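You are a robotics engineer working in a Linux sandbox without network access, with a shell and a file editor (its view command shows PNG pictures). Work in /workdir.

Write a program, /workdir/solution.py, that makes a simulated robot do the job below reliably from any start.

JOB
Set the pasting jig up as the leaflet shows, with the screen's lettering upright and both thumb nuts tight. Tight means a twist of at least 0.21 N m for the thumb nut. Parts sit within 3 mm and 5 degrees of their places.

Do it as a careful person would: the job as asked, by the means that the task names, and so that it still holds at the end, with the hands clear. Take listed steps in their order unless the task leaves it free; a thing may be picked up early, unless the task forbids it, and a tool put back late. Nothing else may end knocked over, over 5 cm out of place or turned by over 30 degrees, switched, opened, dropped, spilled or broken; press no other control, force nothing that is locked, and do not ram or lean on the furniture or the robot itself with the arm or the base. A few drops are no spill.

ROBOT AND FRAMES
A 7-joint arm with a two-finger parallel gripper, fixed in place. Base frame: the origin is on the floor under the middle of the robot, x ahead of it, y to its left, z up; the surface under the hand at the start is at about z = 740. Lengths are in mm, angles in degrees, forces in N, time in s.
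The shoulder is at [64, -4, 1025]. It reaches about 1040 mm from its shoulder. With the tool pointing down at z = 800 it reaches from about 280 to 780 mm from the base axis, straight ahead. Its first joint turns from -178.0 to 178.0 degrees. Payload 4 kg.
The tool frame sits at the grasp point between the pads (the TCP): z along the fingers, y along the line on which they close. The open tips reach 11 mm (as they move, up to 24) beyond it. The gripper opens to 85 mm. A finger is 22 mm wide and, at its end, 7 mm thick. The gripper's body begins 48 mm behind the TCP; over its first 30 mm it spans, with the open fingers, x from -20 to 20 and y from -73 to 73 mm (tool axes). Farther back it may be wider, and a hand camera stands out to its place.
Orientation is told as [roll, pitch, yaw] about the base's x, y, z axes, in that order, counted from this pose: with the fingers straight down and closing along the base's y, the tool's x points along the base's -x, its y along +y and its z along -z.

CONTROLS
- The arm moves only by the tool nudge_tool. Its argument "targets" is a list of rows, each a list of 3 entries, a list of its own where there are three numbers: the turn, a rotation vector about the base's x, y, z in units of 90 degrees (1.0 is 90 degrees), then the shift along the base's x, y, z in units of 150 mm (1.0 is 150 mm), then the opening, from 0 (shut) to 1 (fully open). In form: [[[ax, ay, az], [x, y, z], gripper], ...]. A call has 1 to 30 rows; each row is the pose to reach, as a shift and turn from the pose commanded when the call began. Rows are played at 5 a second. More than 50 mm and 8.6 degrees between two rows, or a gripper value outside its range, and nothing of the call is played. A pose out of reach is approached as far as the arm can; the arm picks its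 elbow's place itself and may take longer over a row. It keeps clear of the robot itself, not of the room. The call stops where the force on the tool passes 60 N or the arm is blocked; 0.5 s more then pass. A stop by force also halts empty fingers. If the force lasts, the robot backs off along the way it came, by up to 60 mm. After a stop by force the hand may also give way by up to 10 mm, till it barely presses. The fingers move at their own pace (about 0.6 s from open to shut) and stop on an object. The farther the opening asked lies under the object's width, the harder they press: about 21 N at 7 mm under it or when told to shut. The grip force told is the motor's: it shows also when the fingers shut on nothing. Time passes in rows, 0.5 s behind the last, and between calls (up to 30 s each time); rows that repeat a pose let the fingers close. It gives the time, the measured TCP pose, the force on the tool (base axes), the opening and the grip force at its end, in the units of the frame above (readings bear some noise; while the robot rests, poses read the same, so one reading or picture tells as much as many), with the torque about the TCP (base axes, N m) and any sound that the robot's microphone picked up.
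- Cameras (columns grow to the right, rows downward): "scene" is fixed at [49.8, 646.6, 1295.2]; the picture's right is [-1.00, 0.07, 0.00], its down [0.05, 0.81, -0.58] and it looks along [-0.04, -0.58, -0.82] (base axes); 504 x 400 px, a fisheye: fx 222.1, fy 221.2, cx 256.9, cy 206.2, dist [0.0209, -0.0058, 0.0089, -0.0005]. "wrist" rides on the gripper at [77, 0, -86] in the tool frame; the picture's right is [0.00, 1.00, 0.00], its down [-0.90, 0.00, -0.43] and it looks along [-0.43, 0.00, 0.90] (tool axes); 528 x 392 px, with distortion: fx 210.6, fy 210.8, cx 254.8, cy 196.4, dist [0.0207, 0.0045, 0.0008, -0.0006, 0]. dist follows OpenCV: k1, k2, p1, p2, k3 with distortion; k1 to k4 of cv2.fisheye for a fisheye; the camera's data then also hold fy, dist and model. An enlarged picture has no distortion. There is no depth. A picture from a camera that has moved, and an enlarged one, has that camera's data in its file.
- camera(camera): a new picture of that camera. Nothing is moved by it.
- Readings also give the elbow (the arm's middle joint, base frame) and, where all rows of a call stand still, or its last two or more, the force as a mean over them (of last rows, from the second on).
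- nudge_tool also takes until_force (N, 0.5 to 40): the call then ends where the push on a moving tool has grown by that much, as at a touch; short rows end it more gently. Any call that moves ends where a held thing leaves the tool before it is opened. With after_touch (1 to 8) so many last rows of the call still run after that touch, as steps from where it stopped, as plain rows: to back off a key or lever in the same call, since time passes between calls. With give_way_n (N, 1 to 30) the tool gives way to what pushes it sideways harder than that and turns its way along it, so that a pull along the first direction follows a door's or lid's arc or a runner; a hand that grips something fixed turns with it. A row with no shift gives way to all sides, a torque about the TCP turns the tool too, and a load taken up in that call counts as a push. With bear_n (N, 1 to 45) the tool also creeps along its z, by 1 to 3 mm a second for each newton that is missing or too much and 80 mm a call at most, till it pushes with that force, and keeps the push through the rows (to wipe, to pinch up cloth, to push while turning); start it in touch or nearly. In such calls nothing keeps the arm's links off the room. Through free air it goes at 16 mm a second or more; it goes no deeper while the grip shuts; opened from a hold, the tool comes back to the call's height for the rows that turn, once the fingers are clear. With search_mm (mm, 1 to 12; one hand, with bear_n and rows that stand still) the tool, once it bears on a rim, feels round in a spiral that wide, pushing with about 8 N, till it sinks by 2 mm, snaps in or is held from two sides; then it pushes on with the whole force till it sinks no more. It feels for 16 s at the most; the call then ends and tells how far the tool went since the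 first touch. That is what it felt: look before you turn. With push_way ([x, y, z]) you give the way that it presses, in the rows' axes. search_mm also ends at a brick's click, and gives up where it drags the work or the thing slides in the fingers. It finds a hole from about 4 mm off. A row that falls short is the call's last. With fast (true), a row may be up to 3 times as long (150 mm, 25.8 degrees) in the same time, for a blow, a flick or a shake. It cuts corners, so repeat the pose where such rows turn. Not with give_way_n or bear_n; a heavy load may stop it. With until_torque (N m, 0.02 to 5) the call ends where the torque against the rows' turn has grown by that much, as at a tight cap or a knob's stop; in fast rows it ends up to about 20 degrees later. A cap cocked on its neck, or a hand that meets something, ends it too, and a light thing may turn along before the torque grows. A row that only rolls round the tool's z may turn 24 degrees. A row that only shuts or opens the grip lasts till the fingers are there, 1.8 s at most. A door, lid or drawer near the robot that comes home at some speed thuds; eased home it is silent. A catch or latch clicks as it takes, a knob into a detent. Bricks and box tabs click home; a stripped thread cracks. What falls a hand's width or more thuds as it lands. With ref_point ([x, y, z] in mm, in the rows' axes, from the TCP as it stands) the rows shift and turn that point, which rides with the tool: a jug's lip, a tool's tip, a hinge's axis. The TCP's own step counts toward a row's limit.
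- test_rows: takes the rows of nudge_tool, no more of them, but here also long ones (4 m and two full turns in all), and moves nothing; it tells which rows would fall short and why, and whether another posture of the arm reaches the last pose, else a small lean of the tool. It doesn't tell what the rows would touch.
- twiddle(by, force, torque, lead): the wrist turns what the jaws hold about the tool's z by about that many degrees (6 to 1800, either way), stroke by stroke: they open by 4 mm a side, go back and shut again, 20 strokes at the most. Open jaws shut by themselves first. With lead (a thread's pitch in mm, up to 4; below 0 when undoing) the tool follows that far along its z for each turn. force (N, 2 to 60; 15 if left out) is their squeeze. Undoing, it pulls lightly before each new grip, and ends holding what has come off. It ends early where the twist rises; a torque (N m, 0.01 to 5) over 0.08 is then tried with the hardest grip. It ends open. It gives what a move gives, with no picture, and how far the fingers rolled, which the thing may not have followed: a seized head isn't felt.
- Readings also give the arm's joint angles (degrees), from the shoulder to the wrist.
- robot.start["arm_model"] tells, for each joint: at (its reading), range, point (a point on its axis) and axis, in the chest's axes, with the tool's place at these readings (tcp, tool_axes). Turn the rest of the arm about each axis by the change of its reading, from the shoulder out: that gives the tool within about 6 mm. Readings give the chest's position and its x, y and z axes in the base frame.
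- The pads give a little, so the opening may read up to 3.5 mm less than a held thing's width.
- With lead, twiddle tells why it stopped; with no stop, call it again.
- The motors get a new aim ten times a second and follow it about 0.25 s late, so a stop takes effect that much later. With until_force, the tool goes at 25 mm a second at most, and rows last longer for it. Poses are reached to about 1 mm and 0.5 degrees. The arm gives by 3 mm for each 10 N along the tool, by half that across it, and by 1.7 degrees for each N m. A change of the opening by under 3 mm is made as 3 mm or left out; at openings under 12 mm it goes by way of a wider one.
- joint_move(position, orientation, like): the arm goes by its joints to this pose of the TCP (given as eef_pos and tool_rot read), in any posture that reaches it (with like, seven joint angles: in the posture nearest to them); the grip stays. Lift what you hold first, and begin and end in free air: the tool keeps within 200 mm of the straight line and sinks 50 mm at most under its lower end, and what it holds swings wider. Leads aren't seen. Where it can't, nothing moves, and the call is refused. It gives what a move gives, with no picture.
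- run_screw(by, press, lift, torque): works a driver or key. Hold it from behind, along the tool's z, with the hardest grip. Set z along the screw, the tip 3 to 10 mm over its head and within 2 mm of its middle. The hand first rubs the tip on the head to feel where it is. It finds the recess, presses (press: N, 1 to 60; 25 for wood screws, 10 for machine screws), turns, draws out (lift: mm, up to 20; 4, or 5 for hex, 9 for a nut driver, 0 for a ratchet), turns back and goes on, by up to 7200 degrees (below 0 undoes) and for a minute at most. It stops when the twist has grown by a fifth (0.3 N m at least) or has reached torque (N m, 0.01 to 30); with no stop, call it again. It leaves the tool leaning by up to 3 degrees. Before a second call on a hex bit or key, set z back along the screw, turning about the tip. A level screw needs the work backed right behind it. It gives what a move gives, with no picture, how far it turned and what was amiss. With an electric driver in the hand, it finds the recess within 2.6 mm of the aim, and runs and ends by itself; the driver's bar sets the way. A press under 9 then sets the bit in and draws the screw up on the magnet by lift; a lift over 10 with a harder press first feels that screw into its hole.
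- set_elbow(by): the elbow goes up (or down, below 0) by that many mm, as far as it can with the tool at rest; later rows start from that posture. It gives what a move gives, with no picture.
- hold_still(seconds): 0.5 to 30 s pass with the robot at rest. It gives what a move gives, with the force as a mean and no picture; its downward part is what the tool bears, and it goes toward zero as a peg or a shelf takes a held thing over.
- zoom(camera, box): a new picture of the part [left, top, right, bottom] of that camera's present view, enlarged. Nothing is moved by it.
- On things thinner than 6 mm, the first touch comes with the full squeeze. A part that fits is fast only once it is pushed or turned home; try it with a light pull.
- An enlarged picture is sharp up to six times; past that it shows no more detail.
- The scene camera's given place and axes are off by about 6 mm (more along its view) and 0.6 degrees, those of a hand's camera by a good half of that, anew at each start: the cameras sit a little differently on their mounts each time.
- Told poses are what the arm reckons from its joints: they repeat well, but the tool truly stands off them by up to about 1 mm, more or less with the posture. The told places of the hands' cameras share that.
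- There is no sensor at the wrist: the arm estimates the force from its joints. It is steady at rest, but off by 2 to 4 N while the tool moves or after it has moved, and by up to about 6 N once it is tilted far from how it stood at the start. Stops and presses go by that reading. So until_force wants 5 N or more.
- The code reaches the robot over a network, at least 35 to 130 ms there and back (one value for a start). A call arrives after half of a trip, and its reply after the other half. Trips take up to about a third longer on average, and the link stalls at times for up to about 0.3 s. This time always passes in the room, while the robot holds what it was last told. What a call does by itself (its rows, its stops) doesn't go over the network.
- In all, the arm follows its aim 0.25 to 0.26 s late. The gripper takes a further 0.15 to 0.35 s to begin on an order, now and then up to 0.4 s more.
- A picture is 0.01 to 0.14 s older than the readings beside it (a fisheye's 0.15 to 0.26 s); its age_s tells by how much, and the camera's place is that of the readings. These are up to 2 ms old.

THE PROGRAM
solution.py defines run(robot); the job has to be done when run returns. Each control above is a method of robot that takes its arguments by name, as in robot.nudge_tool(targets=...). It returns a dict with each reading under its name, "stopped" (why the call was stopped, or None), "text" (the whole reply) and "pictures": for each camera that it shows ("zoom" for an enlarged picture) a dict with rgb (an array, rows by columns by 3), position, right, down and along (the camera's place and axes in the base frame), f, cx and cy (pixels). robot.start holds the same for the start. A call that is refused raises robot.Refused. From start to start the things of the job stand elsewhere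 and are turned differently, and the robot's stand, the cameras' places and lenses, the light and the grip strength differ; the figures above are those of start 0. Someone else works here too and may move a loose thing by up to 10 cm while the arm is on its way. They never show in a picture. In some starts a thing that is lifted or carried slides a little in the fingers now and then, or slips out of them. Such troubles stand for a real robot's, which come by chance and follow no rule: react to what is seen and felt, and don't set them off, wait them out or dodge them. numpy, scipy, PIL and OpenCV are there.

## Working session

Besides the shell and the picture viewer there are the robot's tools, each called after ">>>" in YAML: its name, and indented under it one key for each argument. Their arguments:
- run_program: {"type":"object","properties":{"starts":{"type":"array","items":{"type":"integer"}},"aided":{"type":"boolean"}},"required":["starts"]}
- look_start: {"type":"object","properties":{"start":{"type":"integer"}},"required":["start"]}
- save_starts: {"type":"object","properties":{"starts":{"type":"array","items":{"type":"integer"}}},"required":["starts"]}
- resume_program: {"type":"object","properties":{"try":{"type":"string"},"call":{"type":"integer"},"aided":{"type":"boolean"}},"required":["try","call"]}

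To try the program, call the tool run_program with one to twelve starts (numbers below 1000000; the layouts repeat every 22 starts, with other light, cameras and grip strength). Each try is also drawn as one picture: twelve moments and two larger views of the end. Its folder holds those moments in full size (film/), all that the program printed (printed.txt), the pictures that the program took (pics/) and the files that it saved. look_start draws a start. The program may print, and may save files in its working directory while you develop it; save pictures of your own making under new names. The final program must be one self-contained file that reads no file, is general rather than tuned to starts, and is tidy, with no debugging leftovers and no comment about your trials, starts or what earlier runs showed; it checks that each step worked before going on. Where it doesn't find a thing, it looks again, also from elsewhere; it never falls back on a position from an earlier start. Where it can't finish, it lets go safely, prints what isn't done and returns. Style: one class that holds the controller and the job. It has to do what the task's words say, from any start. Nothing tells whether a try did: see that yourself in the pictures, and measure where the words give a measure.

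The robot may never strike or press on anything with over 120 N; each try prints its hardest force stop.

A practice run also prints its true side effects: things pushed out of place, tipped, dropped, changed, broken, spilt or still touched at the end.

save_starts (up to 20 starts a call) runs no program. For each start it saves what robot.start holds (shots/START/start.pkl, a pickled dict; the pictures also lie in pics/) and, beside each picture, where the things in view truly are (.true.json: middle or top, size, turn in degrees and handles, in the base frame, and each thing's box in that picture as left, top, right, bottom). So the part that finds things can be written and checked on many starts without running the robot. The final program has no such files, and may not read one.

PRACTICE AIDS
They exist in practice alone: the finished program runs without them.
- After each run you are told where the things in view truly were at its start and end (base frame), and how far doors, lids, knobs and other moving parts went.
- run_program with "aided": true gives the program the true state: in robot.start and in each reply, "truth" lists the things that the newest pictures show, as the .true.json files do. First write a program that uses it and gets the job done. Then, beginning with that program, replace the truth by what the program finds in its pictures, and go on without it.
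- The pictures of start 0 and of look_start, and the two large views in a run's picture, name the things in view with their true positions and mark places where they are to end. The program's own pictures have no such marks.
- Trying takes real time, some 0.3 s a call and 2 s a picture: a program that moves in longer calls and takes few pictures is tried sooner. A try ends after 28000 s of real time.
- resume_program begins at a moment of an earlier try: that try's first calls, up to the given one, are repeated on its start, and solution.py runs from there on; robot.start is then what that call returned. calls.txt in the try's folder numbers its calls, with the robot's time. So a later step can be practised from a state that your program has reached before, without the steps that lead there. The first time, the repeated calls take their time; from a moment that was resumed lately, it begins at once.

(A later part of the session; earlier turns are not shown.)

```bash
cd /workdir && cat src/e_robot.py
```

```text
# ---------------------------------------------------------------------------- the job

# The leaflet's steps: the part, its pose on the jig, and the heights over that pose at which it
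# has to pass a rim or find a hole.
SEATS = [
    Record(name="chalkboard", kind="chalkboard", pose=flat(0, NEST_Y, PLATE), entries=[8]),
    Record(name="right stop peg", kind="peg", pose=flat(HOLE[0], HOLE[1], 5), entries=[35, 15]),
    Record(name="left stop peg", kind="peg", pose=flat(-HOLE[0], HOLE[1], 5), entries=[35, 15]),
    Record(name="screen", kind="screen", pose=flat(0, NEST_Y, PLATE + 4), entries=[16]),
    Record(name="right toe clamp", kind="clamp", pose=flat(STUD[0], STUD[1], PLATE, 180), entries=[54]),
    Record(name="left toe clamp", kind="clamp", pose=flat(-STUD[0], STUD[1], PLATE), entries=[54]),
    Record(name="right thumb nut", kind="nut", pose=flat(STUD[0], STUD[1], 62), entries=[12]),
    Record(name="left thumb nut", kind="nut", pose=flat(-STUD[0], STUD[1], 62), entries=[12]),
    Record(name="squeegee", kind="squeegee", pose=flat(0, SLOT_Y, 5), entries=[15]),
]
NEEDED = {"screen": 1, "chalkboard": 1, "squeegee": 1, "clamp": 2, "nut": 2, "peg": 2}
THREAD_LENGTH, THREAD_PITCH, TWIST = 6.0, 1.0, 0.3
TOUCH = 7.0


class JigSetter:
    """Drives the robot through the leaflet's steps. A step that fails raises RuntimeError."""

    def __init__(self, robot):
        self.robot = robot
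        self.things, self.spots = [], []
        self.jig = self.held = self.wood = None
        self.opening, self.mount = FULL_OPENING, np.eye(4)
        self.note(robot.start)
        picture = robot.start["pictures"]["wrist"]
        self.lens = make_view(picture, self.mount, 1.0, None)
        self.lens_on_tool = inverse(self.tool) @ self.lens.eye

    # ------------------------------------------------------------------------ moving

    def note(self, reply):
        turn = Rotation.from_euler("xyz", reply["tool_rot"], degrees=True).as_rotvec(degrees=True)
        self.tool = pose(reply["eef_pos"], turn) @ FINGERS_DOWN
        self.width, self.elbow = reply["gripper_width"], reply["elbow"]
        if self.held:
            self.held.pose = self.tool @ self.held.grip
        return reply

    def play(self, poses, **guards):
        """Moves the tool through the poses; tells whether nothing stopped it."""
        for first in range(0, len(poses), 20):
            rows = [[(turn_between(self.tool, p) / 90).tolist(), ((p - self.tool)[:3, 3] / 150).tolist(),
                     self.opening / FULL_OPENING] for p in poses[first:first + 20]]
            reply = self.note(self.robot.nudge_tool(targets=rows, **guards))
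            if self.held and self.width < max(self.held.width - 6, 3):
                lost, self.held = self.held, None
                self.forget(lost)
                raise RuntimeError(f"the {lost.kind} slipped out of the fingers")
            if reply["stopped"] or (first + 20 < len(poses) and self.off(poses[first + 19]) > 8):
                return False
        return True

    def off(self, goal):
        """How far the tool is from a pose, a degree counting like 1.5 mm."""
        return max(np.linalg.norm((goal - self.tool)[:3, 3]), 1.5 * np.linalg.norm(turn_between(self.tool, goal)))

    def glide(self, goal, step, **guards):
        return self.play(between(self.tool, goal, step, step / 2), **guards)

    def settle(self, goal, within=0.5):
        for _ in range(3):
            if self.off(goal) > within:
                self.play([*between(self.tool, goal, 5.0, 3.0), goal])

    def travel(self, goal, opening=None):
        """Goes to a pose over the top of all things; the jaws change their opening up there."""
        load = apply(self.held.grip, SHAPES[self.held.kind].corners) if self.held else None
        for _ in range(3):
            above = lifted(self.tool, self.width, load)
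            if self.off(above) > 3:
                self.glide(above, 12.0)
            sag = elbow_of(wrist_of(self.tool))[2] - self.elbow[2]
            if sag > 40:
                self.note(self.robot.set_elbow(by=float(sag)))
            self.opening = self.opening if opening is None else opening
            width = self.width if self.held else self.opening
            self.play([*route(self.tool, goal, width, self.others(self.held), load), goal])
            if self.off(goal) < 4:
                return
        raise RuntimeError("the arm did not get to where it was sent")

    def set_jaws(self, opening):
        self.opening = opening
        self.play([self.tool])

    # ------------------------------------------------------------------------ looking

    def snap(self, point, half):
        """An enlarged picture that shows at least this far round the point."""
        lens = self.lens
        lens.eye = self.tool @ self.lens_on_tool
        extent = lens.size * np.clip(half / pixel_size(lens, point) / lens.size[1], 1 / 12, 1 / 2)
        centre = np.clip(project(lens, point), extent, lens.size - extent)
        picture = self.robot.zoom(camera="wrist", box=np.r_[centre - extent, centre + extent].tolist())["pictures"]["zoom"]
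        wood = wood_colour(picture["rgb"][::4, ::4]) if self.wood is None else self.wood
        return make_view(picture, self.mount, wood, (fingers(round(self.width)), self.tool))

    def look(self, point, distance, half, roll=0.0):
        """Takes the camera to where it sees the point; a list of one picture, or of none if there is no such place."""
        for tool in viewpoints(point, distance, roll):
            if clearance(tool, FULL_OPENING, self.things) > 25:
                self.travel(tool, FULL_OPENING)
                return [self.snap(point, half)]
        return []

    def others(self, thing):
        return [other for other in self.things if other is not thing]

    def all(self, kind):
        return [thing for thing in self.things if thing.kind == kind]

    def add(self, kind, place):
        self.things.append(Record(kind=kind, pose=place, seat=None))
        return self.things[-1]

    def forget(self, thing):
        self.things, self.last_seen = self.others(thing), middle(thing)

    def find_jig(self):
        ahead = heading(self.tool[:3, 3] - SHOULDER)
        for distance, swing in itertools.product((600, 450), (0, -35, 35, -70, 70)):
            point = apply(flat(*SHOULDER[:2], BENCH, ahead + swing), (distance, 0, 0))
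            for view in self.look(point, 500, 390):
                for found in detect(view, "jig", point, 480, []):
                    if found.edges > 0.75 and found.share > 0.5:
                        self.wood = wood_colour(pick_round(view, found.pose[:3, 3], 260))
                        self.jig = self.add("jig", levelled(found.pose))
                        return
        raise RuntimeError("the jig is not to be seen")

    def calibrate(self):
        """Learns how the camera sits on the hand from three pictures of the jig that have to agree."""
        for _ in range(3):
            views = [view for distance, roll in ((330, 0), (300, 90), (300, -90))
                     for view in self.look(apply(self.jig.pose, UP * PLATE), distance, 200, roll)]
            place, mount = refine(views, "jig", self.jig.pose, (8, 8, 0.3, 0, 0, 2), window=12,
                                  mount_spread=(4, 4, 6, 0.4, 0.4, 0.4))
            for view in views:
                view.eye = view.eye @ mount
            if all(judge(view, "jig", place).edges > 0.7 for view in views):
                self.jig.pose, self.mount = place, self.mount @ mount
                return
            self.forget(self.jig)
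            self.find_jig()
        raise RuntimeError("the pictures of the jig do not agree")

    def find_leaflet(self):
        """The leaflet stands behind the jig, in the way of hand and camera."""
        facing = self.jig.pose
        if facing[:3, 1] @ (facing[:3, 3] - SHOULDER) < 0:
            facing = facing @ flat(yaw=180)
        for roll in (0, 50, -50):
            for view in self.look(apply(facing, (0, 230, 60)), 520, 400, roll):
                found = best_fit(view, "leaflet", [facing @ flat(0, 250, 0, yaw) for yaw in range(-28, 29, 7)],
                                 220, self.things)
                if found.edges > 0.6:
                    self.add("leaflet", found.pose)
                    return

    def missing(self):
        return [kind for kind, count in NEEDED.items() if len(self.all(kind)) < count]

    def take_stock(self, views, centre, span, fallen=False):
        """Adds the missing parts that the pictures show standing, or lying, at the centre's height."""
        for kind in self.missing():
            if kind == "squeegee":
                bench = [thing for thing in self.things if thing.kind != "holder"]
                for found in identify(views, "squeegee in its holder", centre, span, bench)[:1]:
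                    self.things = bench
                    self.add("holder", found.pose)
                    self.add("squeegee", shifted(found.pose, UP * HOLDER_FLOOR))
            wanted = NEEDED[kind] - len(self.all(kind))
            if wanted:
                for found in identify(views, kind, centre, span, self.things, fallen)[:wanted]:
                    self.add(kind, found.pose)

    def search(self, near=None):
        """Finds the missing parts: near a point, then all round the jig from high up and from close by."""
        jig = self.jig.pose[:3, 3]
        around = flat(*jig, heading(jig - SHOULDER))
        wide = [(-170, -270), (-170, 0), (-170, 270), (150, 270), (150, 0), (150, -270)]
        close = [(x, y * side) for x, side in ((-220, 1), (-20, -1), (180, 1)) for y in (-340, -115, 115, 340)]
        rounds = [(jig, 480, [(apply(around, (x, y, 0)), 430, 280, 0) for x, y in wide]),
                  (jig, 520, [(apply(around, (x, y, 0)), 290, 200, 35) for x, y in close])]
        if near is not None:
            near = np.array([*near[:2], BENCH])
            rounds.insert(0, (near, 220, [(near, 300, 200, roll) for roll in (-40, 40)]))
        for centre, span, looks in rounds:
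            if not self.missing():
                return
            views = [view for look in looks for view in self.look(*look)]
            self.take_stock(views, centre, span, fallen=near is not None)
            if near is not None:
                self.take_stock(views, jig + UP * (PLATE + 3), 150, fallen=True)

    def shift_jig(self, place):
        change = place @ inverse(self.jig.pose)
        for thing in self.things:
            if thing.seat or thing is self.jig:
                thing.pose = squared(change @ thing.pose)

    def locate_jig(self, views):
        """Follows the jig, and all that sits on it, in pictures of which the first is the widest."""
        before = self.jig.pose
        for span in (0, 25):
            start = levelled(before)
            if span:
                start = best_fit(views[0], "jig", [start @ flat(yaw=yaw) for yaw in (0, -5, 5, -10, 10)], span, []).pose
            self.shift_jig(start)
            others = self.others(self.jig)
            self.shift_jig(refine(views, "jig", start, (3, 3, 0.7, 0.15, 0.15, 1.5), others, 7.0)[0])
            if judge(views[0], "jig", self.jig.pose, others).edges > 0.62:
                return
        self.shift_jig(before)
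        raise RuntimeError("the jig is not where it was")

    def locate_part(self, thing, views):
        """Follows a part in pictures of which the last is the closest; tells whether it is still there."""
        others = self.others(thing)
        spread = (2, 2, 2, 3, 3, 3) if middle(thing)[2] > BENCH + 35 else (2, 2, 0.3, 0, 0, 4)
        fit = best_fit(views[-1], thing.kind, [thing.pose], 7, others, spread)
        if fit.edges > 0.55 and fit.colour > 0.15:
            thing.pose = fit.pose
            return True
        return False

    def locate_held(self):
        """Measures how the part sits in the fingers, where it may have slid or swung."""
        held = self.held
        view = self.snap(middle(held), 1.3 * SHAPES[held.kind].radius)
        fit = best_fit(view, held.kind, [held.pose], 3, (), (0.7, 0.7, 0.5, 1.0, 0.4, 0.6), self.tool)
        if fit.edges < 0.88:
            swung = [self.tool @ pose(turn=(0, swing, 0)) @ inverse(self.tool) @ fit.pose
                     for swing in (0, -5, 5, -10, 10, -16, 16, -24, 24)]
            slid = best_fit(view, held.kind, swung, 14, (), (3, 1, 3, 1.0, 5, 0.6), self.tool, (0, 2))
            fit = slid if slid.edges > fit.edges + 0.08 else fit
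        if fit.edges > 0.5:
            held.pose, held.grip = fit.pose, inverse(self.tool) @ fit.pose

    # ------------------------------------------------------------------------ handling

    def choose(self, seat):
        """A plan to bring a part to its seat, or else to a spot from which that can be done; and which it is."""
        loose = [thing for thing in self.all(seat.kind) if not thing.seat]
        if not loose:
            raise RuntimeError(f"no {seat.kind} is to be seen")
        goals = alike(seat.kind, self.jig.pose @ seat.pose)
        plans = [plan_grasp(thing, goals, self.others(thing), seat.kind == "nut") for thing in loose]
        if any(plans):
            return min(filter(None, plans), key=lambda plan: plan.cost), True
        for down in [-UP, *LOOKS[seat.kind][3]]:
            for thing in loose:
                others = self.others(thing)
                places = [flat(*spot, BENCH, yaw) @ resting(seat.kind, down)
                          for spot in self.spots for yaw in range(0, 360, 30)]
                plan = plan_grasp(thing, [place for place in places if has_room(seat.kind, place, others)], others)
                if plan:
                    return plan, False
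        raise RuntimeError(f"the hand cannot take the {seat.kind} where it lies")

    def fetch(self, plan):
        thing = plan.thing
        self.travel(backed(thing.pose @ plan.turned @ plan.tool, STAND_OFF), plan.opening)
        planned = thing.pose
        if not self.locate_part(thing, [self.snap(middle(thing), SHAPES[thing.kind].radius + 20)]):
            self.forget(thing)
            raise RuntimeError(f"the {thing.kind} is not where it was")
        if np.abs(apply(thing.pose, SHAPES[thing.kind].corners) - apply(planned, SHAPES[thing.kind].corners)).max() > 6:
            raise RuntimeError(f"the {thing.kind} lies otherwise than planned for")
        at = thing.pose @ plan.turned @ plan.tool
        self.glide(backed(at, 25), 8.0)
        if self.glide(at, 2.5, until_force=TOUCH + 2):
            self.settle(at, 0.8)
            self.set_jaws(0.0)
            if abs(self.width + 1 - plan.width) < 3.5:
                thing.grip, thing.width, self.held = inverse(plan.tool), self.width, thing
                self.glide(shifted(self.tool, UP * 20), 4.0)
                return
        self.release(plan.opening)
        self.forget(thing)
        raise RuntimeError(f"the fingers did not get round the {thing.kind}")

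    def release(self, opening):
        self.held = None
        self.set_jaws(opening)
        self.glide(backed(self.tool, STAND_OFF), 6.0)

    def carrying(self, place, height):
        """The tool pose that holds the part this high over a place."""
        return shifted(place, UP * height) @ inverse(self.held.grip)

    def height_over(self, place):
        return (self.held.pose - place)[2, 3]

    def lower(self, place, height):
        """Lowers the part gently to a height over its place; tells whether it got there untouched."""
        return self.glide(self.carrying(place, height), 1.5, until_force=TOUCH)

    def put_down(self, place, opening):
        """Sets the held part down on the bench."""
        self.travel(self.carrying(place, 30))
        self.locate_held()
        self.settle(self.carrying(place, 8), 1.0)
        self.lower(place, -2)
        self.held.pose = place
        self.release(opening)

    def line_up(self, base, on_base, height):
        """Looks and corrects till the part hangs this high over its place on the base, a part or the jig."""
        for _ in range(5):
            place = base.pose @ on_base
            self.locate_held()
            views = [self.snap(middle(self.jig), 150)]
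            if self.held.kind in ("peg", "clamp", "nut", "squeegee"):
                views.append(self.snap(apply(place, UP * min(height, 30)), 50))
            self.locate_jig(views)
            if base is not self.jig:
                base.pose = refine(views, base.kind, base.pose, (1.5, 1.5, 0.4, 0.1, 0.1, 1), self.others(base), 4.0)[0]
            goal = self.carrying(base.pose @ on_base, height)
            if self.off(goal) < 1.2:
                return
            drop = (self.tool - goal)[2, 3]
            if drop > 6:
                self.glide(shifted(goal, UP * min(drop, 10)), 5.0)
                self.glide(goal, 2.0, until_force=TOUCH)
            else:
                self.settle(goal)

    def insert(self, seat, plan):
        """Brings the held part home in its seat, or a nut to the start of its thread."""
        base = self.all("chalkboard")[0] if seat.kind == "screen" else self.jig
        on_jig = inverse(self.jig.pose) @ plan.goal
        on_base = flat(z=4) if seat.kind == "screen" else on_jig
        rest = THREAD_LENGTH if seat.kind == "nut" else 0.0
        for _ in range(4):
            self.travel(self.carrying(base.pose @ on_base, seat.entries[0] + 25))
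            for entry in seat.entries:
                self.line_up(base, on_base, entry + 4)
            place = base.pose @ on_base
            self.lower(place, rest - 3)
            if self.height_over(place) > seat.entries[-1] - 3:
                self.play([self.tool] * 3, bear_n=9, search_mm=4, push_way=[0, 0, -1])
                if rest + 2 < self.height_over(place) < seat.entries[-1] - 2:
                    self.glide(shifted(self.tool, UP * (rest - 3 - self.height_over(place))), 1.5, until_force=TOUCH)
            if self.height_over(place) < rest + 2:
                return
            self.glide(shifted(self.tool, UP * (seat.entries[0] + 10 - self.height_over(place))), 4.0)
        raise RuntimeError(f"the {seat.name} does not go in")

    def inspect(self, thing):
        """Looks whether a part sits in its seat; if not, it counts as loose again."""
        seat, others = thing.seat, self.others(thing)
        close = self.snap(middle(thing), SHAPES[thing.kind].radius + 20)
        self.locate_jig([self.snap(middle(self.jig), 150), close])
        turns = [thing.pose @ flat(yaw=yaw) for yaw in (range(0, 36, 6) if thing.kind == "nut" else [0])]
        fit = best_fit(close, thing.kind, turns, 5, others, (0.7, 0.7, 3 if thing.kind == "nut" else 0.5, 0.5, 0.5, 2))
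        if fit.edges > 0.6 and fit.colour > 0.15:
            thing.pose = fit.pose
            shift, tilt, twist = misfit(thing.kind, fit.pose, self.jig.pose @ seat.pose)
            if np.abs(shift[:2]).max() < 2 and tilt < 2.5 and twist < 3.5:
                return
        thing.seat = None
        if not self.locate_part(thing, [close]):
            self.forget(thing)
        raise RuntimeError(f"the {seat.name} does not sit in its place")

    def tighten(self, nut):
        """Runs a nut down its stud till it stops the wrist with the full twist."""
        for _ in range(8):
            seat = self.jig.pose @ nut.seat.pose
            left = np.clip((nut.pose - seat)[2, 3], 0, THREAD_LENGTH + 1)
            grip = twisting_grip(shifted(seat, UP * left), self.others(nut))
            self.settle(backed(grip, STAND_OFF), 2.0)
            self.set_jaws(44.0)
            self.glide(backed(grip, 22), 8.0)
            if not self.glide(grip, 2.5, until_force=TOUCH + 2):
                self.release(44.0)
                self.inspect(nut)
                continue
            self.settle(grip)
            reply = self.note(self.robot.twiddle(by=900, lead=THREAD_PITCH, force=15, torque=TWIST))
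            nut.pose = shifted(seat, UP * max(0.0, left + (self.tool - grip)[2, 3]))
            self.release(44.0)
            self.inspect(nut)
            if "torque" in (reply["stopped"] or "") and (nut.pose - self.jig.pose @ nut.seat.pose)[2, 3] < 1.5:
                nut.tight = True
                return
        raise RuntimeError(f"the {nut.seat.name} does not come tight")

    # ------------------------------------------------------------------------ the steps

    def part_in(self, seat):
        return next((thing for thing in self.things if thing.seat is seat), None)

    def done(self, seat):
        part = self.part_in(seat)
        return part is not None and (seat.kind != "nut" or part.tight)

    def advance(self, seat):
        """Does the next thing that this seat needs."""
        if self.part_in(seat):
            self.tighten(self.part_in(seat))
            return
        if seat.kind in self.missing():
            self.search(self.last_seen)
        plan, direct = self.choose(seat)
        thing = plan.thing
        self.fetch(plan)
        if not direct:
            self.put_down(plan.goal, plan.opening)
            return
        self.insert(seat, plan)
        self.release(plan.opening)
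        rest = THREAD_LENGTH if seat.kind == "nut" else 0.0
        thing.pose, thing.seat, thing.tight = shifted(self.jig.pose @ seat.pose, UP * rest), seat, False
        self.inspect(thing)

    def run(self):
        self.find_jig()
        self.calibrate()
        self.find_leaflet()
        self.last_seen = None
        self.search()
        self.spots = [thing.pose[:2, 3].copy() for thing in self.things if thing.kind in NEEDED]
        for seat in SEATS:
            for _ in range(6):
                if not self.done(seat):
                    try:
                        self.advance(seat)
                    except RuntimeError as trouble:
                        print(trouble)
                        if self.held:
                            raise
            if not self.done(seat):
                break
        self.look(middle(self.jig), 300, 150)


def run(robot):
    JigSetter(robot).run()
```

```bash
cd /workdir && cat dev/trace.py dev/replay.py dev/held.py dev/t15.py dev/slides.py dev/data.py dev/sub.py; ls runs | tail -30; ls runs/021_start21
```

```text
# ============================ development tracing (not part of the final program)
import pickle, sys, time, traceback
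np.set_printoptions(precision=2, suppress=True, linewidth=200)
_LOG = []
_T0 = time.time()
def _e(A, B, axes=np.eye(4)):
    R = axes[:3, :3].T
    return np.r_[R @ (A - B)[:3, 3], R @ turn_between(B, A)]
_TEXT = []
_print = print
def print(*a, **k):
    _TEXT.append('>>> ' + ' '.join(map(str, a))); _print(*a, **k)
def _p(s, *a):
    _TEXT.append(' '.join(map(str, ('[%3d %4.0f]' % (s.calls, s.t), *a))))
_note = JigSetter.note
def note(s, reply):
    s.calls = getattr(s, 'calls', -1) + 1; s.t = reply.get('t', 0); s.reply = reply
    _note(s, reply)
    extra = [l for l in reply['text'].split('\n') if not l.startswith(('t:', 'eef_pos', 'tool_rot', 'ft_force', 'wrist_torque', 'gripper_width', 'finger_force', 'joint', 'elbow', 'chest', 'mean force', 'zoom', 'picture', 'camera', 'truth'))]
    if s.calls and (reply.get('stopped') or (extra and 'zoom' not in reply.get('pictures', {}))):
        _p(s, '   ~', ' | '.join(extra)[:260], 'F', reply['ft_force'], 'w', s.width)
    return reply
JigSetter.note = note
def _state(s):
    return dict(calls=s.calls, tool=s.tool.copy(), width=s.width, mount=s.mount.copy(), wood=s.wood,
                things=[(t.kind, t.pose.copy(), t.seat.name if t.seat else None, t is s.held) for t in s.things])
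_snap = JigSetter.snap
def snap(s, point, half):
    v = _snap(s, point, half); s.calls += 1; v.call = s.calls
    _LOG.append(('snap', sys._getframe(1).f_code.co_name, _state(s)))
    return v
JigSetter.snap = snap
_judge = judge
_LAST = []
def judge(view, kind, place, others=()):
    r = _judge(view, kind, place, others); _LAST.append(r); return r
def _wrap(name, before=None, after=None):
    f = getattr(JigSetter, name)
    def g(s, *a, **k):
        b = before(s, *a, **k) if before else None
        del _LAST[:]
        try:
            r = f(s, *a, **k)
        except RuntimeError:
            _LOG.append(('fail', name, _state(s))); raise
        _LOG.append(('after', name, _state(s)))
        if after: after(s, b, r, *a, **k)
        return r
    setattr(JigSetter, name, g)
def _q(): return ' '.join('%.2f/%.2f/%.2f' % (r.edges, r.colour, r.share) for r in _LAST[:1] + sorted(_LAST[1:], key=lambda r: -r.edges)[:1])
_wrap('calibrate', None, lambda s, b, r: _p(s, 'cal', _e(s.mount, np.eye(4)), s.jig.pose[:3, 3], heading(s.jig.pose[:3, 0]).round(1), s.wood))
_wrap('search', lambda s, *a: list(s.things), lambda s, b, r, *a: _p(s, 'search', [(t.kind, middle(t).round().tolist(), round(angle_between(t.pose[:3, 2], UP))) for t in s.things if not any(t is o for o in b)], 'missing', s.missing()))
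_wrap('locate_jig', lambda s, v: s.jig.pose, lambda s, b, r, v: _p(s, '  jig', _e(s.jig.pose, b), _q()))
_wrap('locate_part', lambda s, t, v: t.pose, lambda s, b, r, t, v: _p(s, '  part', t.kind, r, _e(t.pose, b), _q()))
_wrap('locate_held', lambda s: s.held.pose, lambda s, b, r: _p(s, '  held', _e(s.held.pose, b, s.tool), _q()))
_wrap('choose', None, lambda s, b, r, seat: _p(s, 'PLAN', seat.name, 'direct' if r[1] else 'STAGED', 'cost %.0f w %.0f tilt %.0f roll %.0f/%.0f' % (r[0].cost, r[0].width, angle_between((r[0].thing.pose @ r[0].turned @ r[0].tool)[:3, 2], -UP), posture(r[0].thing.pose @ r[0].turned @ r[0].tool)[2], posture(r[0].goal @ r[0].tool)[2])))
_wrap('fetch', None, lambda s, b, r, plan: _p(s, ' fetched', s.width, s.reply['finger_force']))
_wrap('lower', lambda s, place, h: _e(s.held.pose, place), lambda s, b, r, place, h: _p(s, '  lower', r, 'from', b, 'to', _e(s.held.pose, place)))
_wrap('insert', None, lambda s, b, r, seat, plan: _p(s, ' inserted', seat.name, _e(s.held.pose, s.jig.pose @ seat.pose)[:3]))
_wrap('inspect', None, lambda s, b, r, t: _p(s, ' SEATED', t.seat.name, *[np.round(x, 2) for x in misfit(t.kind, t.pose, s.jig.pose @ t.seat.pose)], '%.2f' % max(r.edges for r in _LAST if r.kind == t.kind)))
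_wrap('put_down', None, lambda s, b, r, *a: _p(s, ' put down'))
_run = run
def run(robot):
    class R:
        def __getattr__(self, name):
            f = getattr(robot, name)
            if name != 'zoom': return f
            def g(**k):
                r = f(**k); _LOG.append(('truth', r.get('truth'), None)); return r
            return g
    try:
        _run(R())
    except Exception:
        print(traceback.format_exc()[-700:])
    pickle.dump(_LOG, open('log.pkl', 'wb'))
    open('trace.txt', 'w').write('\n'.join(_TEXT) + '\n')
    print('real', round(time.time() - _T0), 'cpu', round(time.process_time()), 'seated', len({l.split('SEATED')[1].split('[')[0] for l in _TEXT if 'SEATED' in l}))
exec(open('/workdir/dev/data.py').read())
class Run:
    def __init__(s,d):
        s.d=d if os.path.isdir(d) else glob.glob('/workdir/runs/'+d+'*')[0]
        s.log=pickle.load(open(s.d+'/log.pkl','rb')); s.files=pics(s.d); s.snaps={}; truth=None; k=0
        for i,e in enumerate(s.log):
            if e[0]=='truth': truth=e[1]
            if e[0]=='snap':
                after=next((x[2] for x in s.log[i:] if x[0] in('after','fail')),e[2])
                s.snaps[e[2]['calls']]=Record(who=e[1],state=e[2],after=after,file=s.files[k],truth=truth); k+=1
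    def view(s,c):
        n=s.snaps[c]; st=n.state; p=load_pic(n.file)
        v=make_view(p,st['mount'],st['wood'] if st['wood'] is not None else wood_colour(p['rgb']),(fingers(round(st['width'])),st['tool'])); v.raw=p['rgb']; return v
    def things(s,c,which='after'):
        return [Record(kind=k,pose=T,seat=seat,held=h) for k,T,seat,h in getattr(s.snaps[c],which)['things']]
    def show(s,c,which='after',hand=False,draw=True):
        v=s.view(c); th=[(t.kind,t.pose) for t in s.things(c,which) if (project(v,middle(t))>-300).all() and (project(v,middle(t))<900).all() and pixel_size(v,middle(t))>0]
        im=overlay(v,th if draw else [],1,hand); cv2.putText(im,'%s %d %s'%(s.d.split('start')[-1],c,s.snaps[c].who),(5,16),0,.55,(255,255,255),2); return im
if __name__=='__main__' and len(sys.argv)>2 and sys.argv[0].endswith('replay.py'):
    ims=[]
    for a in sys.argv[1:]:
        if '_' in a: r=Run(a)
        elif a=='list': print([(c,n.who) for c,n in r.snaps.items()])
        else: ims.append(r.show(int(a.rstrip('sr')),'state' if a[-1]=='s' else 'after',draw=a[-1]!='r'))
    if ims: sheet(ims,min(3,len(ims)) if len(ims)!=4 else 2)
exec(open('/workdir/dev/replay.py').read())
INV={v:k for k,v in NAMES.items()}
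def cases(names):
    for d in sorted(sum([glob.glob('/workdir/runs/'+a+'*') for a in names],[])):
        if not os.path.exists(d+'/log.pkl'): continue
        r=Run(d); last=None; grip=None
        for c,n in r.snaps.items():
            if n.who=='fetch': grip=None; k=0
            if n.who=='locate_held' and n.truth:
                b=[t for t in r.things(c,'state') if t.held][0]
                if grip is None: grip=inverse(n.state['tool'])@b.pose
                k+=1
                tr=[t for t in n.truth if t['name']==INV[b.kind]]
                if tr and k<=2: yield Record(r=r,c=c,name=d[14:]+' %d'%c,kind=b.kind,tool=n.state['tool'],prior=squared(n.state['tool']@grip),truth=min(tr,key=lambda t:np.linalg.norm(t['centre']-middle(b))),k=k)
def terr(cs,P): return np.r_[cs.tool[:3,:3].T@(apply(P,SHAPES[cs.kind].centre)-cs.truth['centre']),angle_between(P[:3,2],UP)-cs.truth['tilt']]
exec(open('/workdir/dev/held.py').read())
ims=[]
for cs in cases(['021']):
    if cs.kind not in sys.argv[1].split(','): continue
    v=cs.r.view(cs.c)
    a=best_fit(v,cs.kind,[cs.prior],3,(),(1,1.2,.7,.7,.7,.5),cs.tool)
    P=refine([v],cs.kind,a.pose,(3,1.2,4,1,5,.5),(),6,cs.tool)[0]; b=judge(v,cs.kind,P)
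    def d(P): return np.r_[cs.tool[:3,:3].T@(apply(P,SHAPES[cs.kind].centre)-apply(cs.prior,SHAPES[cs.kind].centre)),cs.tool[:3,:3].T@turn_between(cs.prior,P)].round(1)
    print(cs.name,cs.kind,'%.2f'%a.edges,d(a.pose),'%.2f'%b.edges,d(P),'| truth',-terr(cs,cs.prior).round(1))
    if min(a.edges,b.edges)<.86:
        im=overlay(v,[(cs.kind,P)]); cv2.putText(im,cs.name,(5,16),0,.55,(255,255,255),2); ims.append(im)
if ims: sheet(ims[:9],3)
exec(open('/workdir/dev/replay.py').read())
INV={v:k for k,v in NAMES.items()}
for d in sorted(sum([glob.glob('/workdir/runs/'+a+'*') for a in sys.argv[1:]],[])):
    if not os.path.exists(d+'/log.pkl'): continue
    r=Run(d); out=[]
    for c,n in r.snaps.items():
        if n.who!='locate_held' or not n.truth: continue
        b=[t for t in r.things(c,'state') if t.held]; a=[t for t in r.things(c) if t.held]
        if not a: continue
        b,a=b[0],a[0]; tr=[t for t in n.truth if t['name']==INV[b.kind]]
        if not tr: continue
        t=min(tr,key=lambda t:np.linalg.norm(t['centre']-middle(b))); R=n.state['tool'][:3,:3]
        eb=R.T@(t['centre']-middle(b)); ea=R.T@(t['centre']-middle(a)); tb,ta=[angle_between(x.pose[:3,2],UP) for x in (b,a)]
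        if np.abs(eb).max()>2.6 or np.abs(ea).max()>2.6 or abs(ta-t['tilt'])>1.7 or abs(tb-t['tilt'])>1.7: print(d[14:],c,b.kind,'truth-prior',eb.round(1),'truth-fit',ea.round(1),'tilt true/prior/fit',t['tilt'],round(tb,1),round(ta,1))
import json,glob,os,sys,cv2,numpy as np,pickle,time
np.set_printoptions(precision=2,suppress=True,linewidth=160)
for _f in sorted(glob.glob('/workdir/src/[a-d]_*.py')): exec(compile(open(_f).read(),_f,'exec'))
NAMES={'pasting jig':'jig','small chalkboard':'chalkboard','framed screen':'screen','stop peg':'peg','toe clamp':'clamp','thumb nut':'nut','orange squeegee':'squeegee','squeegee holder':'holder','leaflet':'leaflet'}
_c=np.array([-0.4314,0,0.9021]); _c/=np.linalg.norm(_c)
CAMF=frame([0,1,0],np.cross(_c,[0,1,0]),_c,CAMERA)
def load_pic(f):
    j=json.load(open(f[:-4]+'.json')); j['rgb']=cv2.imread(f)[...,::-1].copy(); return j
def load_view(f,mount=np.eye(4),opening=85,wood=None):
    p=load_pic(f); e=frame(p['right'],p['down'],p['along'],p['position'])
    u,_,vt=np.linalg.svd(e[:3,:3]); e[:3,:3]=u@vt
    v=make_view(p,mount,wood_colour(p["rgb"][::4,::4]) if wood is None else wood,(fingers(opening),e@inverse(CAMF))); v.name=f; v.raw=p['rgb']; return v
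def truth_pose(t):
    k=NAMES[t['name']]; T=flat(*t['centre'],t['yaw'])@pose(-SHAPES[k].centre)
    if k=='nut': T=T@flat(yaw=18)
    T[2,3]=BENCH+(5 if k=='squeegee' else 0)
    return k,T
def load_truth(d):
    out=[]
    for t in json.load(open(d+'/truth.json'))['truth']:
        if t['name'] in NAMES:
            k,T=truth_pose(t)
            if not any(k==a and np.linalg.norm(T[:3,3]-b[:3,3])<5 for a,b in out): out.append((k,T))
    if not any(k=='holder' for k,_ in out):
        T=[T for k,T in out if k=='squeegee'][0]; out.append(('holder',shifted(T,[0,0,-5])))
    return out
DIRS=sorted(glob.glob('/workdir/runs/01[678]_start1*'))
def pics(d): return sorted(glob.glob(d+'/pics/*zoom.png'))
def overlay(v,things,scale=1,hand=False,im=None):
    im=np.ascontiguousarray(v.raw[...,::-1]) if im is None else im
    if im.mean()<60: im=cv2.convertScaleAbs(im,alpha=2.5)
    im=cv2.resize(im,None,fx=scale,fy=scale,interpolation=cv2.INTER_CUBIC)
    for i,(k,T) in enumerate(things):
        P=apply(T,shown_edges(v,SHAPES[k],T,[Record(kind=a,pose=b) for j,(a,b) in enumerate(things) if j!=i and a!='holder'])[0][:,:3]); ok=slice(None)
        for u in project(v,P[ok]): cv2.circle(im,tuple((((u+.5)*scale-.5)*16).round().astype(int).tolist()),10,(0,255,0),-1,cv2.LINE_AA,4)
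    if hand:
        s,T=v.hand; g=np.stack(np.meshgrid(np.arange(0,528,2),np.arange(0,393,2)),-1).reshape(-1,2)
        m=hidden(on_level(v,g,BENCH),v.eye[:3,3],s,T,-.6).reshape(197,264).astype(np.uint8)
        for c in cv2.findContours(m,cv2.RETR_LIST,cv2.CHAIN_APPROX_NONE)[0]: cv2.polylines(im,[c*2*scale],True,(255,255,0),1)
    return im
def sheet(ims,cols,out='/workdir/view/t.png'):
    ims=list(ims)
    while len(ims)%cols: ims.append(ims[0]*0)
    cv2.imwrite(out,np.vstack([np.hstack(ims[i:i+cols]) for i in range(0,len(ims),cols)]))

def on_level(view, pixels, z):
    rays = np.insert((np.asarray(pixels, float) - view.centre) / view.f, 2, 1.0, axis=-1) @ view.eye[:3, :3].T
    return view.eye[:3, 3] + rays * (z - view.eye[2, 3]) / np.minimum(rays[..., 2:], -0.05)
def err(A,B):
    D=inverse(B)@A; return np.r_[(A-B)[:3,3],turn_between(B,A)]
def sub(p,a,b):
    p='/workdir/'+p; s=open(p).read(); assert s.count(a)==1,(p,a,s.count(a)); open(p,'w').write(s.replace(a,b))
016_start101
017_start102
017_start103
017_start104
017_start105
017_start106
017_start107
017_start108
017_start109
017_start110
017_start111
018_start112
018_start113
018_start114
018_start115
018_start116
018_start117
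018_start118
018_start119
018_start120
018_start121
019_start0
019_start21
020_start0
020_start21
021_start0
021_start19
021_start21
021_start3
022_start21
calls.txt
film
film.png
log.pkl
pics
printed.txt
solution.py
trace.txt
```

View /workdir/start0/pics/000_scene.png

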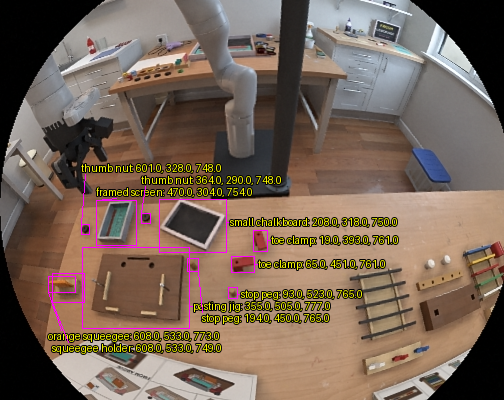

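View /workdir/start0/pics/000_wrist.png

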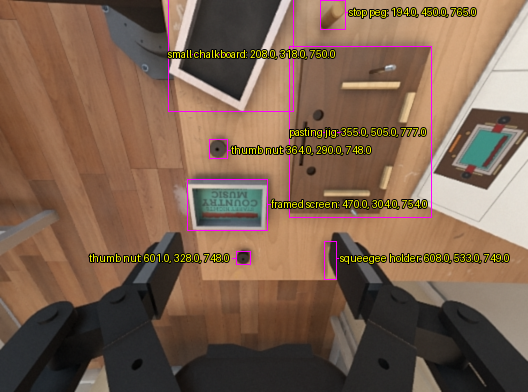

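```bash
cd /workdir && ls -la view; ls runs | head -20; cat runs/021_start21/trace.txt | cut -c1-230
```

```text
total 18220
drwxr-xr-x 2 agent agent    4096 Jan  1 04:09 .
drwxr-xr-x 9 agent agent    4096 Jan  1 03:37 ..
-rw-r--r-- 1 agent agent   30631 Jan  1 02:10 layouts.txt
-rw-r--r-- 1 agent agent 1907184 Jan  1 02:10 sc0.png
-rw-r--r-- 1 agent agent 1874284 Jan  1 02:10 sc12.png
-rw-r--r-- 1 agent agent  582766 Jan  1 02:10 sc18.png
-rw-r--r-- 1 agent agent 1870642 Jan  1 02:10 sc6.png
-rw-r--r-- 1 agent agent 1988714 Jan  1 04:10 t.png
-rw-r--r-- 1 agent agent  718915 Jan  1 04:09 t_clamp.png
-rw-r--r-- 1 agent agent 2844908 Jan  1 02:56 t_leaflet.png
-rw-r--r-- 1 agent agent  693898 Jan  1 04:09 t_peg.png
-rw-r--r-- 1 agent agent  779647 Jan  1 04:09 t_squeegee.png
-rw-r--r-- 1 agent agent 2496332 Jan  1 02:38 z.png
-rw-r--r-- 1 agent agent  690790 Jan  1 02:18 z1.png
-rw-r--r-- 1 agent agent  691283 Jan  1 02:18 z2.png
-rw-r--r-- 1 agent agent  697111 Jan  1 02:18 z3.png
-rw-r--r-- 1 agent agent  750421 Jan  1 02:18 z4.png
002_start1
004_start2
005_start2
006_start2
007_start21
008_start21
009_start21
010_start21
011_start21
012_start21
013_start21
014_start21
015_start100
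015_start101
016_start100
016_start101
017_start102
017_start103
017_start104
017_start105
[ 11   19] cal [ 0.08 -0.85  4.72 -0.25  0.05  0.04] [465.55 388.98 740.01] -44.9 [181. 139. 105.]
[ 25   36] search [('screen', [482.0, 109.0, 754.0], 0), ('chalkboard', [238.0, 366.0, 751.0], 0), ('holder', [567.0, 200.0, 749.0], 0), ('squeegee', [567.0, 200.0, 773.0], 0), ('clamp', [336.0, 553.0, 762.0], 0), ('clamp', [219.0
[ 25   36] PLAN chalkboard direct cost 9 w 10 tilt 0 roll 65/-89
[ 27   56]   part chalkboard True [ 0.73  0.19 -0.34  0.    0.    0.03] 1.00/0.79/0.81 1.00/0.79/0.81
[ 31   63]  fetched 9.9 20.7
[ 35   71]   held [-0.64  0.71  7.09  1.76 -0.03 -0.12] 0.67/0.85/0.75 0.96/0.87/0.77
[ 36   71]   jig [-0.05 -0.44 -0.14 -0.01  0.02 -0.2 ] 0.92/0.27/0.30
[ 39   74]   held [ 0.2   0.1   0.29  0.17 -0.04  0.01] 0.95/0.86/0.77 0.95/0.86/0.77
[ 40   74]   jig [-0.13 -0.16  0.1   0.03  0.    0.17] 0.89/0.26/0.34
[ 41   77]   lower True from [ 0.52  0.64 12.68 -0.24 -0.14 -0.01] to [-0.17  0.42  0.58  0.04  0.14 -0.01]
[ 41   77]  inserted chalkboard [-0.17  0.42  0.58]
[ 45   81]   jig [-0.33  0.41  0.07  0.03  0.03  0.03] 0.95/0.28/0.57
[ 45   81]  SEATED chalkboard [-0.01  0.34  0.63] 0.07 0.01 0.99
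[ 45   81] PLAN right stop peg direct cost 9 w 16 tilt 0 roll -68/7
[ 48   96]   part peg True [ 0.35 -0.14 -0.08  0.    0.    4.85] 0.99/0.62/1.00 0.99/0.62/1.00
[ 52  103]  fetched 16.0 20.4
[ 55  107]   held [ 0.21 -0.34  1.57  0.58  0.15  0.03] 0.96/0.58/0.90 0.92/0.58/0.97
[ 57  107]   jig [ 0.38  0.05  0.19 -0.12 -0.01  0.07] 0.96/0.42/0.52
[ 60  110]   held [-0.25  0.08  0.24  0.15  0.36 -0.06] 0.97/0.57/0.88 0.97/0.57/0.88
[ 62  110]   jig [ 0.17 -0.03  0.03  0.03 -0.   -0.01] 0.96/0.26/0.44
[ 63  110]   held [-0.12  0.05  0.38 -0.02  0.31 -0.08] 0.99/0.56/0.84 0.99/0.56/0.84
[ 65  110]   jig [-0.06 -0.06  0.    0.    0.01 -0.  ] 0.96/0.38/0.44
[ 68  113]   held [-0.27 -0.27  0.67 -0.04  0.11  0.  ] 0.89/0.40/0.85 0.82/0.44/0.94
[ 70  113]   jig [-0.16  0.02 -0.01  0.03 -0.03  0.01] 0.98/0.54/0.36
[ 71  118]    ~ stopped in row 15: the force on the tool changed by as much as was asked; the commanded pose now lies on the row's line, as far along as the tool got F [-0.7, -0.1, 1.6] w 16.0
[ 71  118]   lower False from [-0.3   0.23 19.24  0.21 -0.14  0.11] to [-0.39 -0.12 -0.58  0.07  0.   -0.49]
[ 71  118]  inserted right stop peg [-0.39 -0.12 -0.58]
[ 75  121]   jig [ 0.18 -0.04 -0.3   0.06  0.01  0.01] 0.96/0.29/0.46
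[ 75  121]  SEATED right stop peg [-0.17 -0.76  0.18] 0.35 0.0 1.00
[ 75  121] PLAN left stop peg direct cost 13 w 16 tilt 5 roll 5/-4
[ 78  129]   part peg True [ 1.21 -1.12  0.14  0.    0.    3.53] 0.98/0.88/1.00 0.99/0.87/1.00
[ 82  136]  fetched 16.0 19.8
[ 85  140]   held [-0.06 -0.73  0.53  1.13  0.11 -0.05] 0.98/0.57/0.95 0.98/0.57/0.95
[ 87  140]   jig [ 0.23  0.13  0.05 -0.02  0.08 -0.  ] 0.96/0.55/0.76
[ 90  143]   held [ 0.16 -0.16 -0.09 -0.07 -0.15  0.1 ] 0.95/0.49/0.93 0.95/0.49/0.93
[ 92  143]   jig [ 0.06 -0.03 -0.26 -0.    0.05 -0.04] 0.96/0.54/0.51
[ 93  143]   held [ 0.14  0.1  -0.13 -0.05 -0.03  0.1 ] 0.94/0.47/0.94 0.94/0.47/0.94
[ 95  143]   jig [-0.06  0.05  0.   -0.    0.    0.  ] 0.94/0.54/0.51
[ 98  147]   held [-0.53 -0.16  0.57  0.13 -0.29 -0.04] 0.89/0.27/0.94 0.89/0.27/0.94
[100  147]   jig [ 0.28 -0.4   0.18 -0.03  0.02  0.02] 0.96/0.48/0.43
[104  150]   held [-0.81  0.09  0.18  0.15  0.14 -0.06] 0.92/0.29/0.95 0.91/0.29/0.95
[106  150]   jig [-0.26  0.23 -0.03  0.03 -0.   -0.02] 0.96/0.47/0.43
[110  153]   held [-0.49 -0.12  0.38 -0.18 -0.04 -0.  ] 0.89/0.26/0.93 0.88/0.27/0.93
[112  153]   jig [ 0.14 -0.05  0.03 -0.06  0.03  0.  ] 0.97/0.48/0.42
[116  156]   held [ 0.03  0.2   0.44  0.14 -0.06 -0.03] 0.91/0.29/0.94 0.89/0.29/0.94
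[118  156]   jig [ 0.02 -0.09 -0.02  0.07 -0.05 -0.01] 0.96/0.48/0.43
[119  160]   lower True from [ 0.26 -0.4  18.06 -0.1   0.37  0.25] to [ 0.4   0.52 -0.63  0.19 -0.19 -0.17]
[119  160]  inserted left stop peg [ 0.4   0.52 -0.63]
[123  164]   jig [-0.14  0.05  0.14 -0.01  0.01  0.03] 0.95/0.54/0.53
[123  164]  SEATED left stop peg [0.23 0.07 1.2 ] 0.49 0.0 1.00
[123  164] PLAN screen direct cost 14 w 7 tilt 0 roll -50/-88
[125  168]   part screen True [-0.2  -0.56  0.37  0.    0.    0.25] 0.95/0.76/0.85 0.95/0.76/0.85
[132  178]  fetched 6.8 20.5
[135  183]   held [-0.29  1.21 -0.19  0.14 -0.02 -0.09] 0.95/0.77/0.78 0.94/0.78/0.78
[136  183]   jig [-0.63  0.07  0.   -0.02 -0.2  -0.07] 0.96/0.23/0.37
[139  186]   held [ 0.07  0.04 -0.04 -0.06 -0.03 -0.06] 0.98/0.80/0.78 0.98/0.80/0.78
[140  186]   jig [-0.08 -0.03 -0.    0.03 -0.03  0.02] 0.97/0.33/0.35
[141  190]   lower True from [ 0.21  0.41 20.26  0.02 -0.05 -0.1 ] to [ 0.71  0.01  0.36  0.02 -0.05 -0.1 ]
[141  190]  inserted screen [0.89 0.41 0.81]
[145  194]   jig [-0.02  0.12 -0.29 -0.14  0.06  0.1 ] 0.95/0.34/0.48
[145  194]  SEATED screen [0.02 0.71 0.46] 0.25 0.2 0.97
[145  194] PLAN right toe clamp direct cost 1 w 22 tilt 0 roll -4/-79
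[148  199]   part clamp True [ 0.82 -0.18 -0.96  0.    0.    0.56] 0.91/0.80/1.00 0.91/0.80/1.00
[153  206]  fetched 22.1 21.4
[156  212]   held [0.85 1.51 1.09 0.19 3.17 0.13] 0.57/0.50/0.86 0.93/0.52/0.76
[158  212]   jig [-0.43 -0.33  0.09  0.14 -0.04 -0.04] 0.96/0.35/0.56
[161  215]   held [-0.31 -0.43 -0.29  0.06  0.01  0.07] 0.93/0.52/0.76 0.93/0.52/0.76
[163  215]   jig [ 0.11  0.35  0.33 -0.03  0.03  0.01] 0.96/0.24/0.52
[167  218]   held [ 0.22  0.25  0.14 -0.05 -0.1  -0.  ] 0.93/0.50/0.76 0.93/0.50/0.76
[169  218]   jig [ 0.01 -0.13 -0.14  0.02  0.01 -0.02] 0.96/0.25/0.52
[172  228]   lower True from [-0.79  0.33 58.18  0.23  0.15 -0.18] to [ 0.13  0.12 -0.43 -0.05 -0.14 -0.28]
[172  228]  inserted right toe clamp [ 0.13  0.12 -0.43]
[176  232]   jig [-0.04 -0.18 -0.03  0.04  0.   -0.02] 0.94/0.18/0.43
[176  232]  SEATED right toe clamp [ 0.07  0.08 -0.53] 0.53 0.15 0.99
[176  232] PLAN left toe clamp direct cost 4 w 22 tilt 0 roll -84/81
[179  236]   part clamp True [ 0.01 -0.53 -0.34  0.    0.    0.22] 0.90/0.56/1.00 0.90/0.56/1.00
[183  243]  fetched 22.1 21.0
[187  250]   held [ 1.88 -0.17  1.76 -0.11  1.12 -0.1 ] 0.67/0.84/0.86 0.92/0.90/0.88
[189  250]   jig [ 1.5   0.63 -0.19 -0.13  0.06 -0.  ] 0.88/0.62/0.54
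[192  253]   held [ 0.06 -0.05  0.53  0.02  0.76 -0.01] 0.96/0.93/0.87 0.96/0.93/0.87
[194  253]   jig [ 0.06 -0.06  0.07  0.05  0.02  0.01] 0.89/0.70/0.49
[198  256]   held [-0.26  0.08  0.2   0.08 -0.12 -0.05] 0.96/0.93/0.87 0.96/0.93/0.87
[200  256]   jig [ 0.12 -0.04  0.05  0.01 -0.01 -0.02] 0.88/0.58/0.49
[203  267]   lower True from [ 0.21 -0.19 57.98 -0.11  0.25  0.2 ] to [ 0.16  0.43 -0.52  0.03 -0.17 -0.19]
[203  267]  inserted left toe clamp [ 0.16  0.43 -0.52]
[207  270]   jig [-0.07  0.04 -0.04 -0.06  0.05  0.06] 0.88/0.60/0.45
[207  270]  SEATED left toe clamp [-0.54  0.08 -0.53] 0.58 0.36 0.95
[207  270] PLAN right thumb nut direct cost 6 w 28 tilt 0 roll -42/-25
[210  276]   part nut True [ 0.05 -0.93 -0.21  0.    0.    6.42] 1.00/0.35/1.00 1.00/0.35/1.00
[214  284]  fetched 27.5 20.6
[217  288]   held [-1.46  0.56 -2.76  0.13 -0.53 -0.11] 0.37/0.21/0.83 0.94/0.21/0.85
[219  288]   jig [-1.3  -0.52  0.52  0.09 -0.05 -0.09] 0.95/0.37/0.49
[222  291]   held [ 0.22  0.05  0.04 -0.07  0.09 -0.03] 0.94/0.20/0.87 0.94/0.20/0.87
[224  291]   jig [ 0.   -0.18  0.04 -0.   -0.05  0.  ] 0.94/0.34/0.48
[225  294]   lower True from [ 0.01  0.23 15.97 -0.01  0.14 -0.2 ] to [ 0.33 -0.12  5.77 -0.13 -0.39 -0.2 ]
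[225  294]  inserted right thumb nut [ 0.33 -0.12  5.77]
[229  297]   jig [ 0.39  0.15 -0.34  0.01 -0.03  0.1 ] 0.92/0.40/0.48
[229  297]  SEATED right thumb nut [ 0.07 -0.25  5.86] 0.3 0.0 1.00
[237  373]    ~ fingers rolled: 900.0 | strokes: 6 F [0.4, 1.0, 1.2] w 43.9
[241  376]   jig [-0.32  0.32 -0.02 -0.14 -0.11 -0.04] 0.94/0.36/0.50
[241  376]  SEATED right thumb nut [-0.17  0.34  3.13] 0.17 0.0 0.97
[252  462]    ~ fingers rolled: 900.0 | strokes: 6 F [0.1, -0.1, 0.2] w 43.9
[256  464]   jig [ 0.14 -0.15  0.06  0.06  0.01 -0.05] 0.95/0.33/0.49
[256  464]  SEATED right thumb nut [-0.2   0.47  0.63] 0.16 0.0 0.97
[267  520]    ~ fingers rolled: 383.0 | strokes: 4 | stopped: the twist at the wrist rose to the torque asked for F [-0.2, 0.2, 0.9] w 43.5
[271  523]   jig [ 0.24 -0.08 -0.25  0.05 -0.03 -0.04] 0.94/0.27/0.49
[271  523]  SEATED right thumb nut [-0.14  0.54 -0.27] 0.08 0.0 0.99
[271  523] PLAN left thumb nut direct cost 6 w 28 tilt 0 roll -56/-45
[273  526]   part nut True [-0.81 -0.81  0.22  0.    0.    6.02] 0.73/0.60/1.00 0.67/0.61/1.00
[277  534]  fetched 28.9 21.2
[280  539]   held [-0.49  0.86  0.67  0.07  0.15 -0.21] 0.80/0.11/0.89 0.82/0.12/0.89
[282  539]   jig [ 1.21 -0.16  0.33  0.    0.14  0.23] 0.98/0.37/0.37
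[285  542]   held [-0.06 -0.23  0.29  0.06  0.07  0.07] 0.84/0.14/0.89 0.84/0.14/0.89
[287  542]   jig [-0.19  0.07 -0.36  0.07  0.05  0.02] 0.99/0.32/0.30
[288  544]    ~ stopped in row 8: the force on the tool changed by as much as was asked; the commanded pose now lies on the row's line, as far along as the tool got F [-0.9, 1.3, 0.7] w 28.9
[288  544]   lower False from [ 0.21 -0.01 15.4  -0.02 -0.36 -0.22] to [ 0.67  0.32 10.6  -0.17 -0.08 -0.12]
[289  547]    ~ the tool went since the first touch: [0.1, -0.1, -5.8] | stopped in row 3: it sank and bears again, or is held from two sides; the commanded pose is now the measured one F [-1.0, 1.0, 1.3] w 27.5
[289  547]  inserted left thumb nut [0.58 0.07 4.5 ]
[293  550]   jig [-0.03  0.09 -0.16 -0.   -0.   -0.12] 0.96/0.45/0.40
[293  550]  SEATED left thumb nut [-0.12 -0.26  5.89] 0.17 0.0 1.00
[301  626]    ~ fingers rolled: 900.0 | strokes: 6 F [-0.1, 0.9, -0.1] w 42.2
[305  630]   jig [-0.78  0.46 -0.85  0.29  0.2  -0.19] 0.97/0.49/0.36
[305  630]  SEATED left thumb nut [-0.48  0.24  3.62] 0.32 0.0 0.99
[316  715]    ~ fingers rolled: 900.0 | strokes: 6 F [0.1, -0.2, 0.4] w 41.5
[320  719]   jig [-0.18  0.25  0.6  -0.11 -0.05  0.08] 0.98/0.49/0.35
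[320  719]  SEATED left thumb nut [-0.43  0.28  0.9 ] 0.23 0.0 1.00
[331  781]    ~ fingers rolled: 389.0 | strokes: 5 | stopped: the twist at the wrist rose to the torque asked for F [0.0, -1.1, -0.2] w 42.5
[335  784]   jig [ 0.05 -0.07  0.37 -0.11 -0.13  0.04] 0.99/0.65/0.34
[335  784]  SEATED left thumb nut [-0.36  0.15 -0.29] 0.07 0.0 1.00
[335  784] PLAN squeegee direct cost 3 w 9 tilt 0 roll -37/-88
[337  787]   part squeegee True [ 0.   -1.11 -0.41  0.    0.    0.36] 0.83/0.72/0.88 0.82/0.72/0.88
[341  795]  fetched 8.8 21.0
[344  799]   held [-1.07  1.11  0.87  0.5  -0.08 -0.33] 0.61/0.21/0.91 0.89/0.33/0.83
[346  799]   jig [-0.31 -0.33  0.35 -0.18 -0.07  0.02] 0.98/0.33/0.22
[349  802]   held [ 0.17  0.35 -0.12 -0.09 -0.1   0.02] 0.92/0.25/0.82 0.92/0.25/0.82
[351  802]   jig [ 0.05 -0.31  0.3   0.   -0.1  -0.  ] 0.97/0.41/0.20
[352  806]   lower True from [-0.73  0.12 18.83 -0.2   0.29 -0.37] to [-0.46  0.31 -0.98  0.08  0.14  0.13]
[352  806]  inserted squeegee [-0.46  0.31 -0.98]
[356  809]   jig [ 0.16  0.54 -0.39  0.02  0.01 -0.13] 0.99/0.38/0.28
[356  809]  SEATED squeegee [ 0.64 -0.35 -0.39] 0.21 0.3 0.90
```

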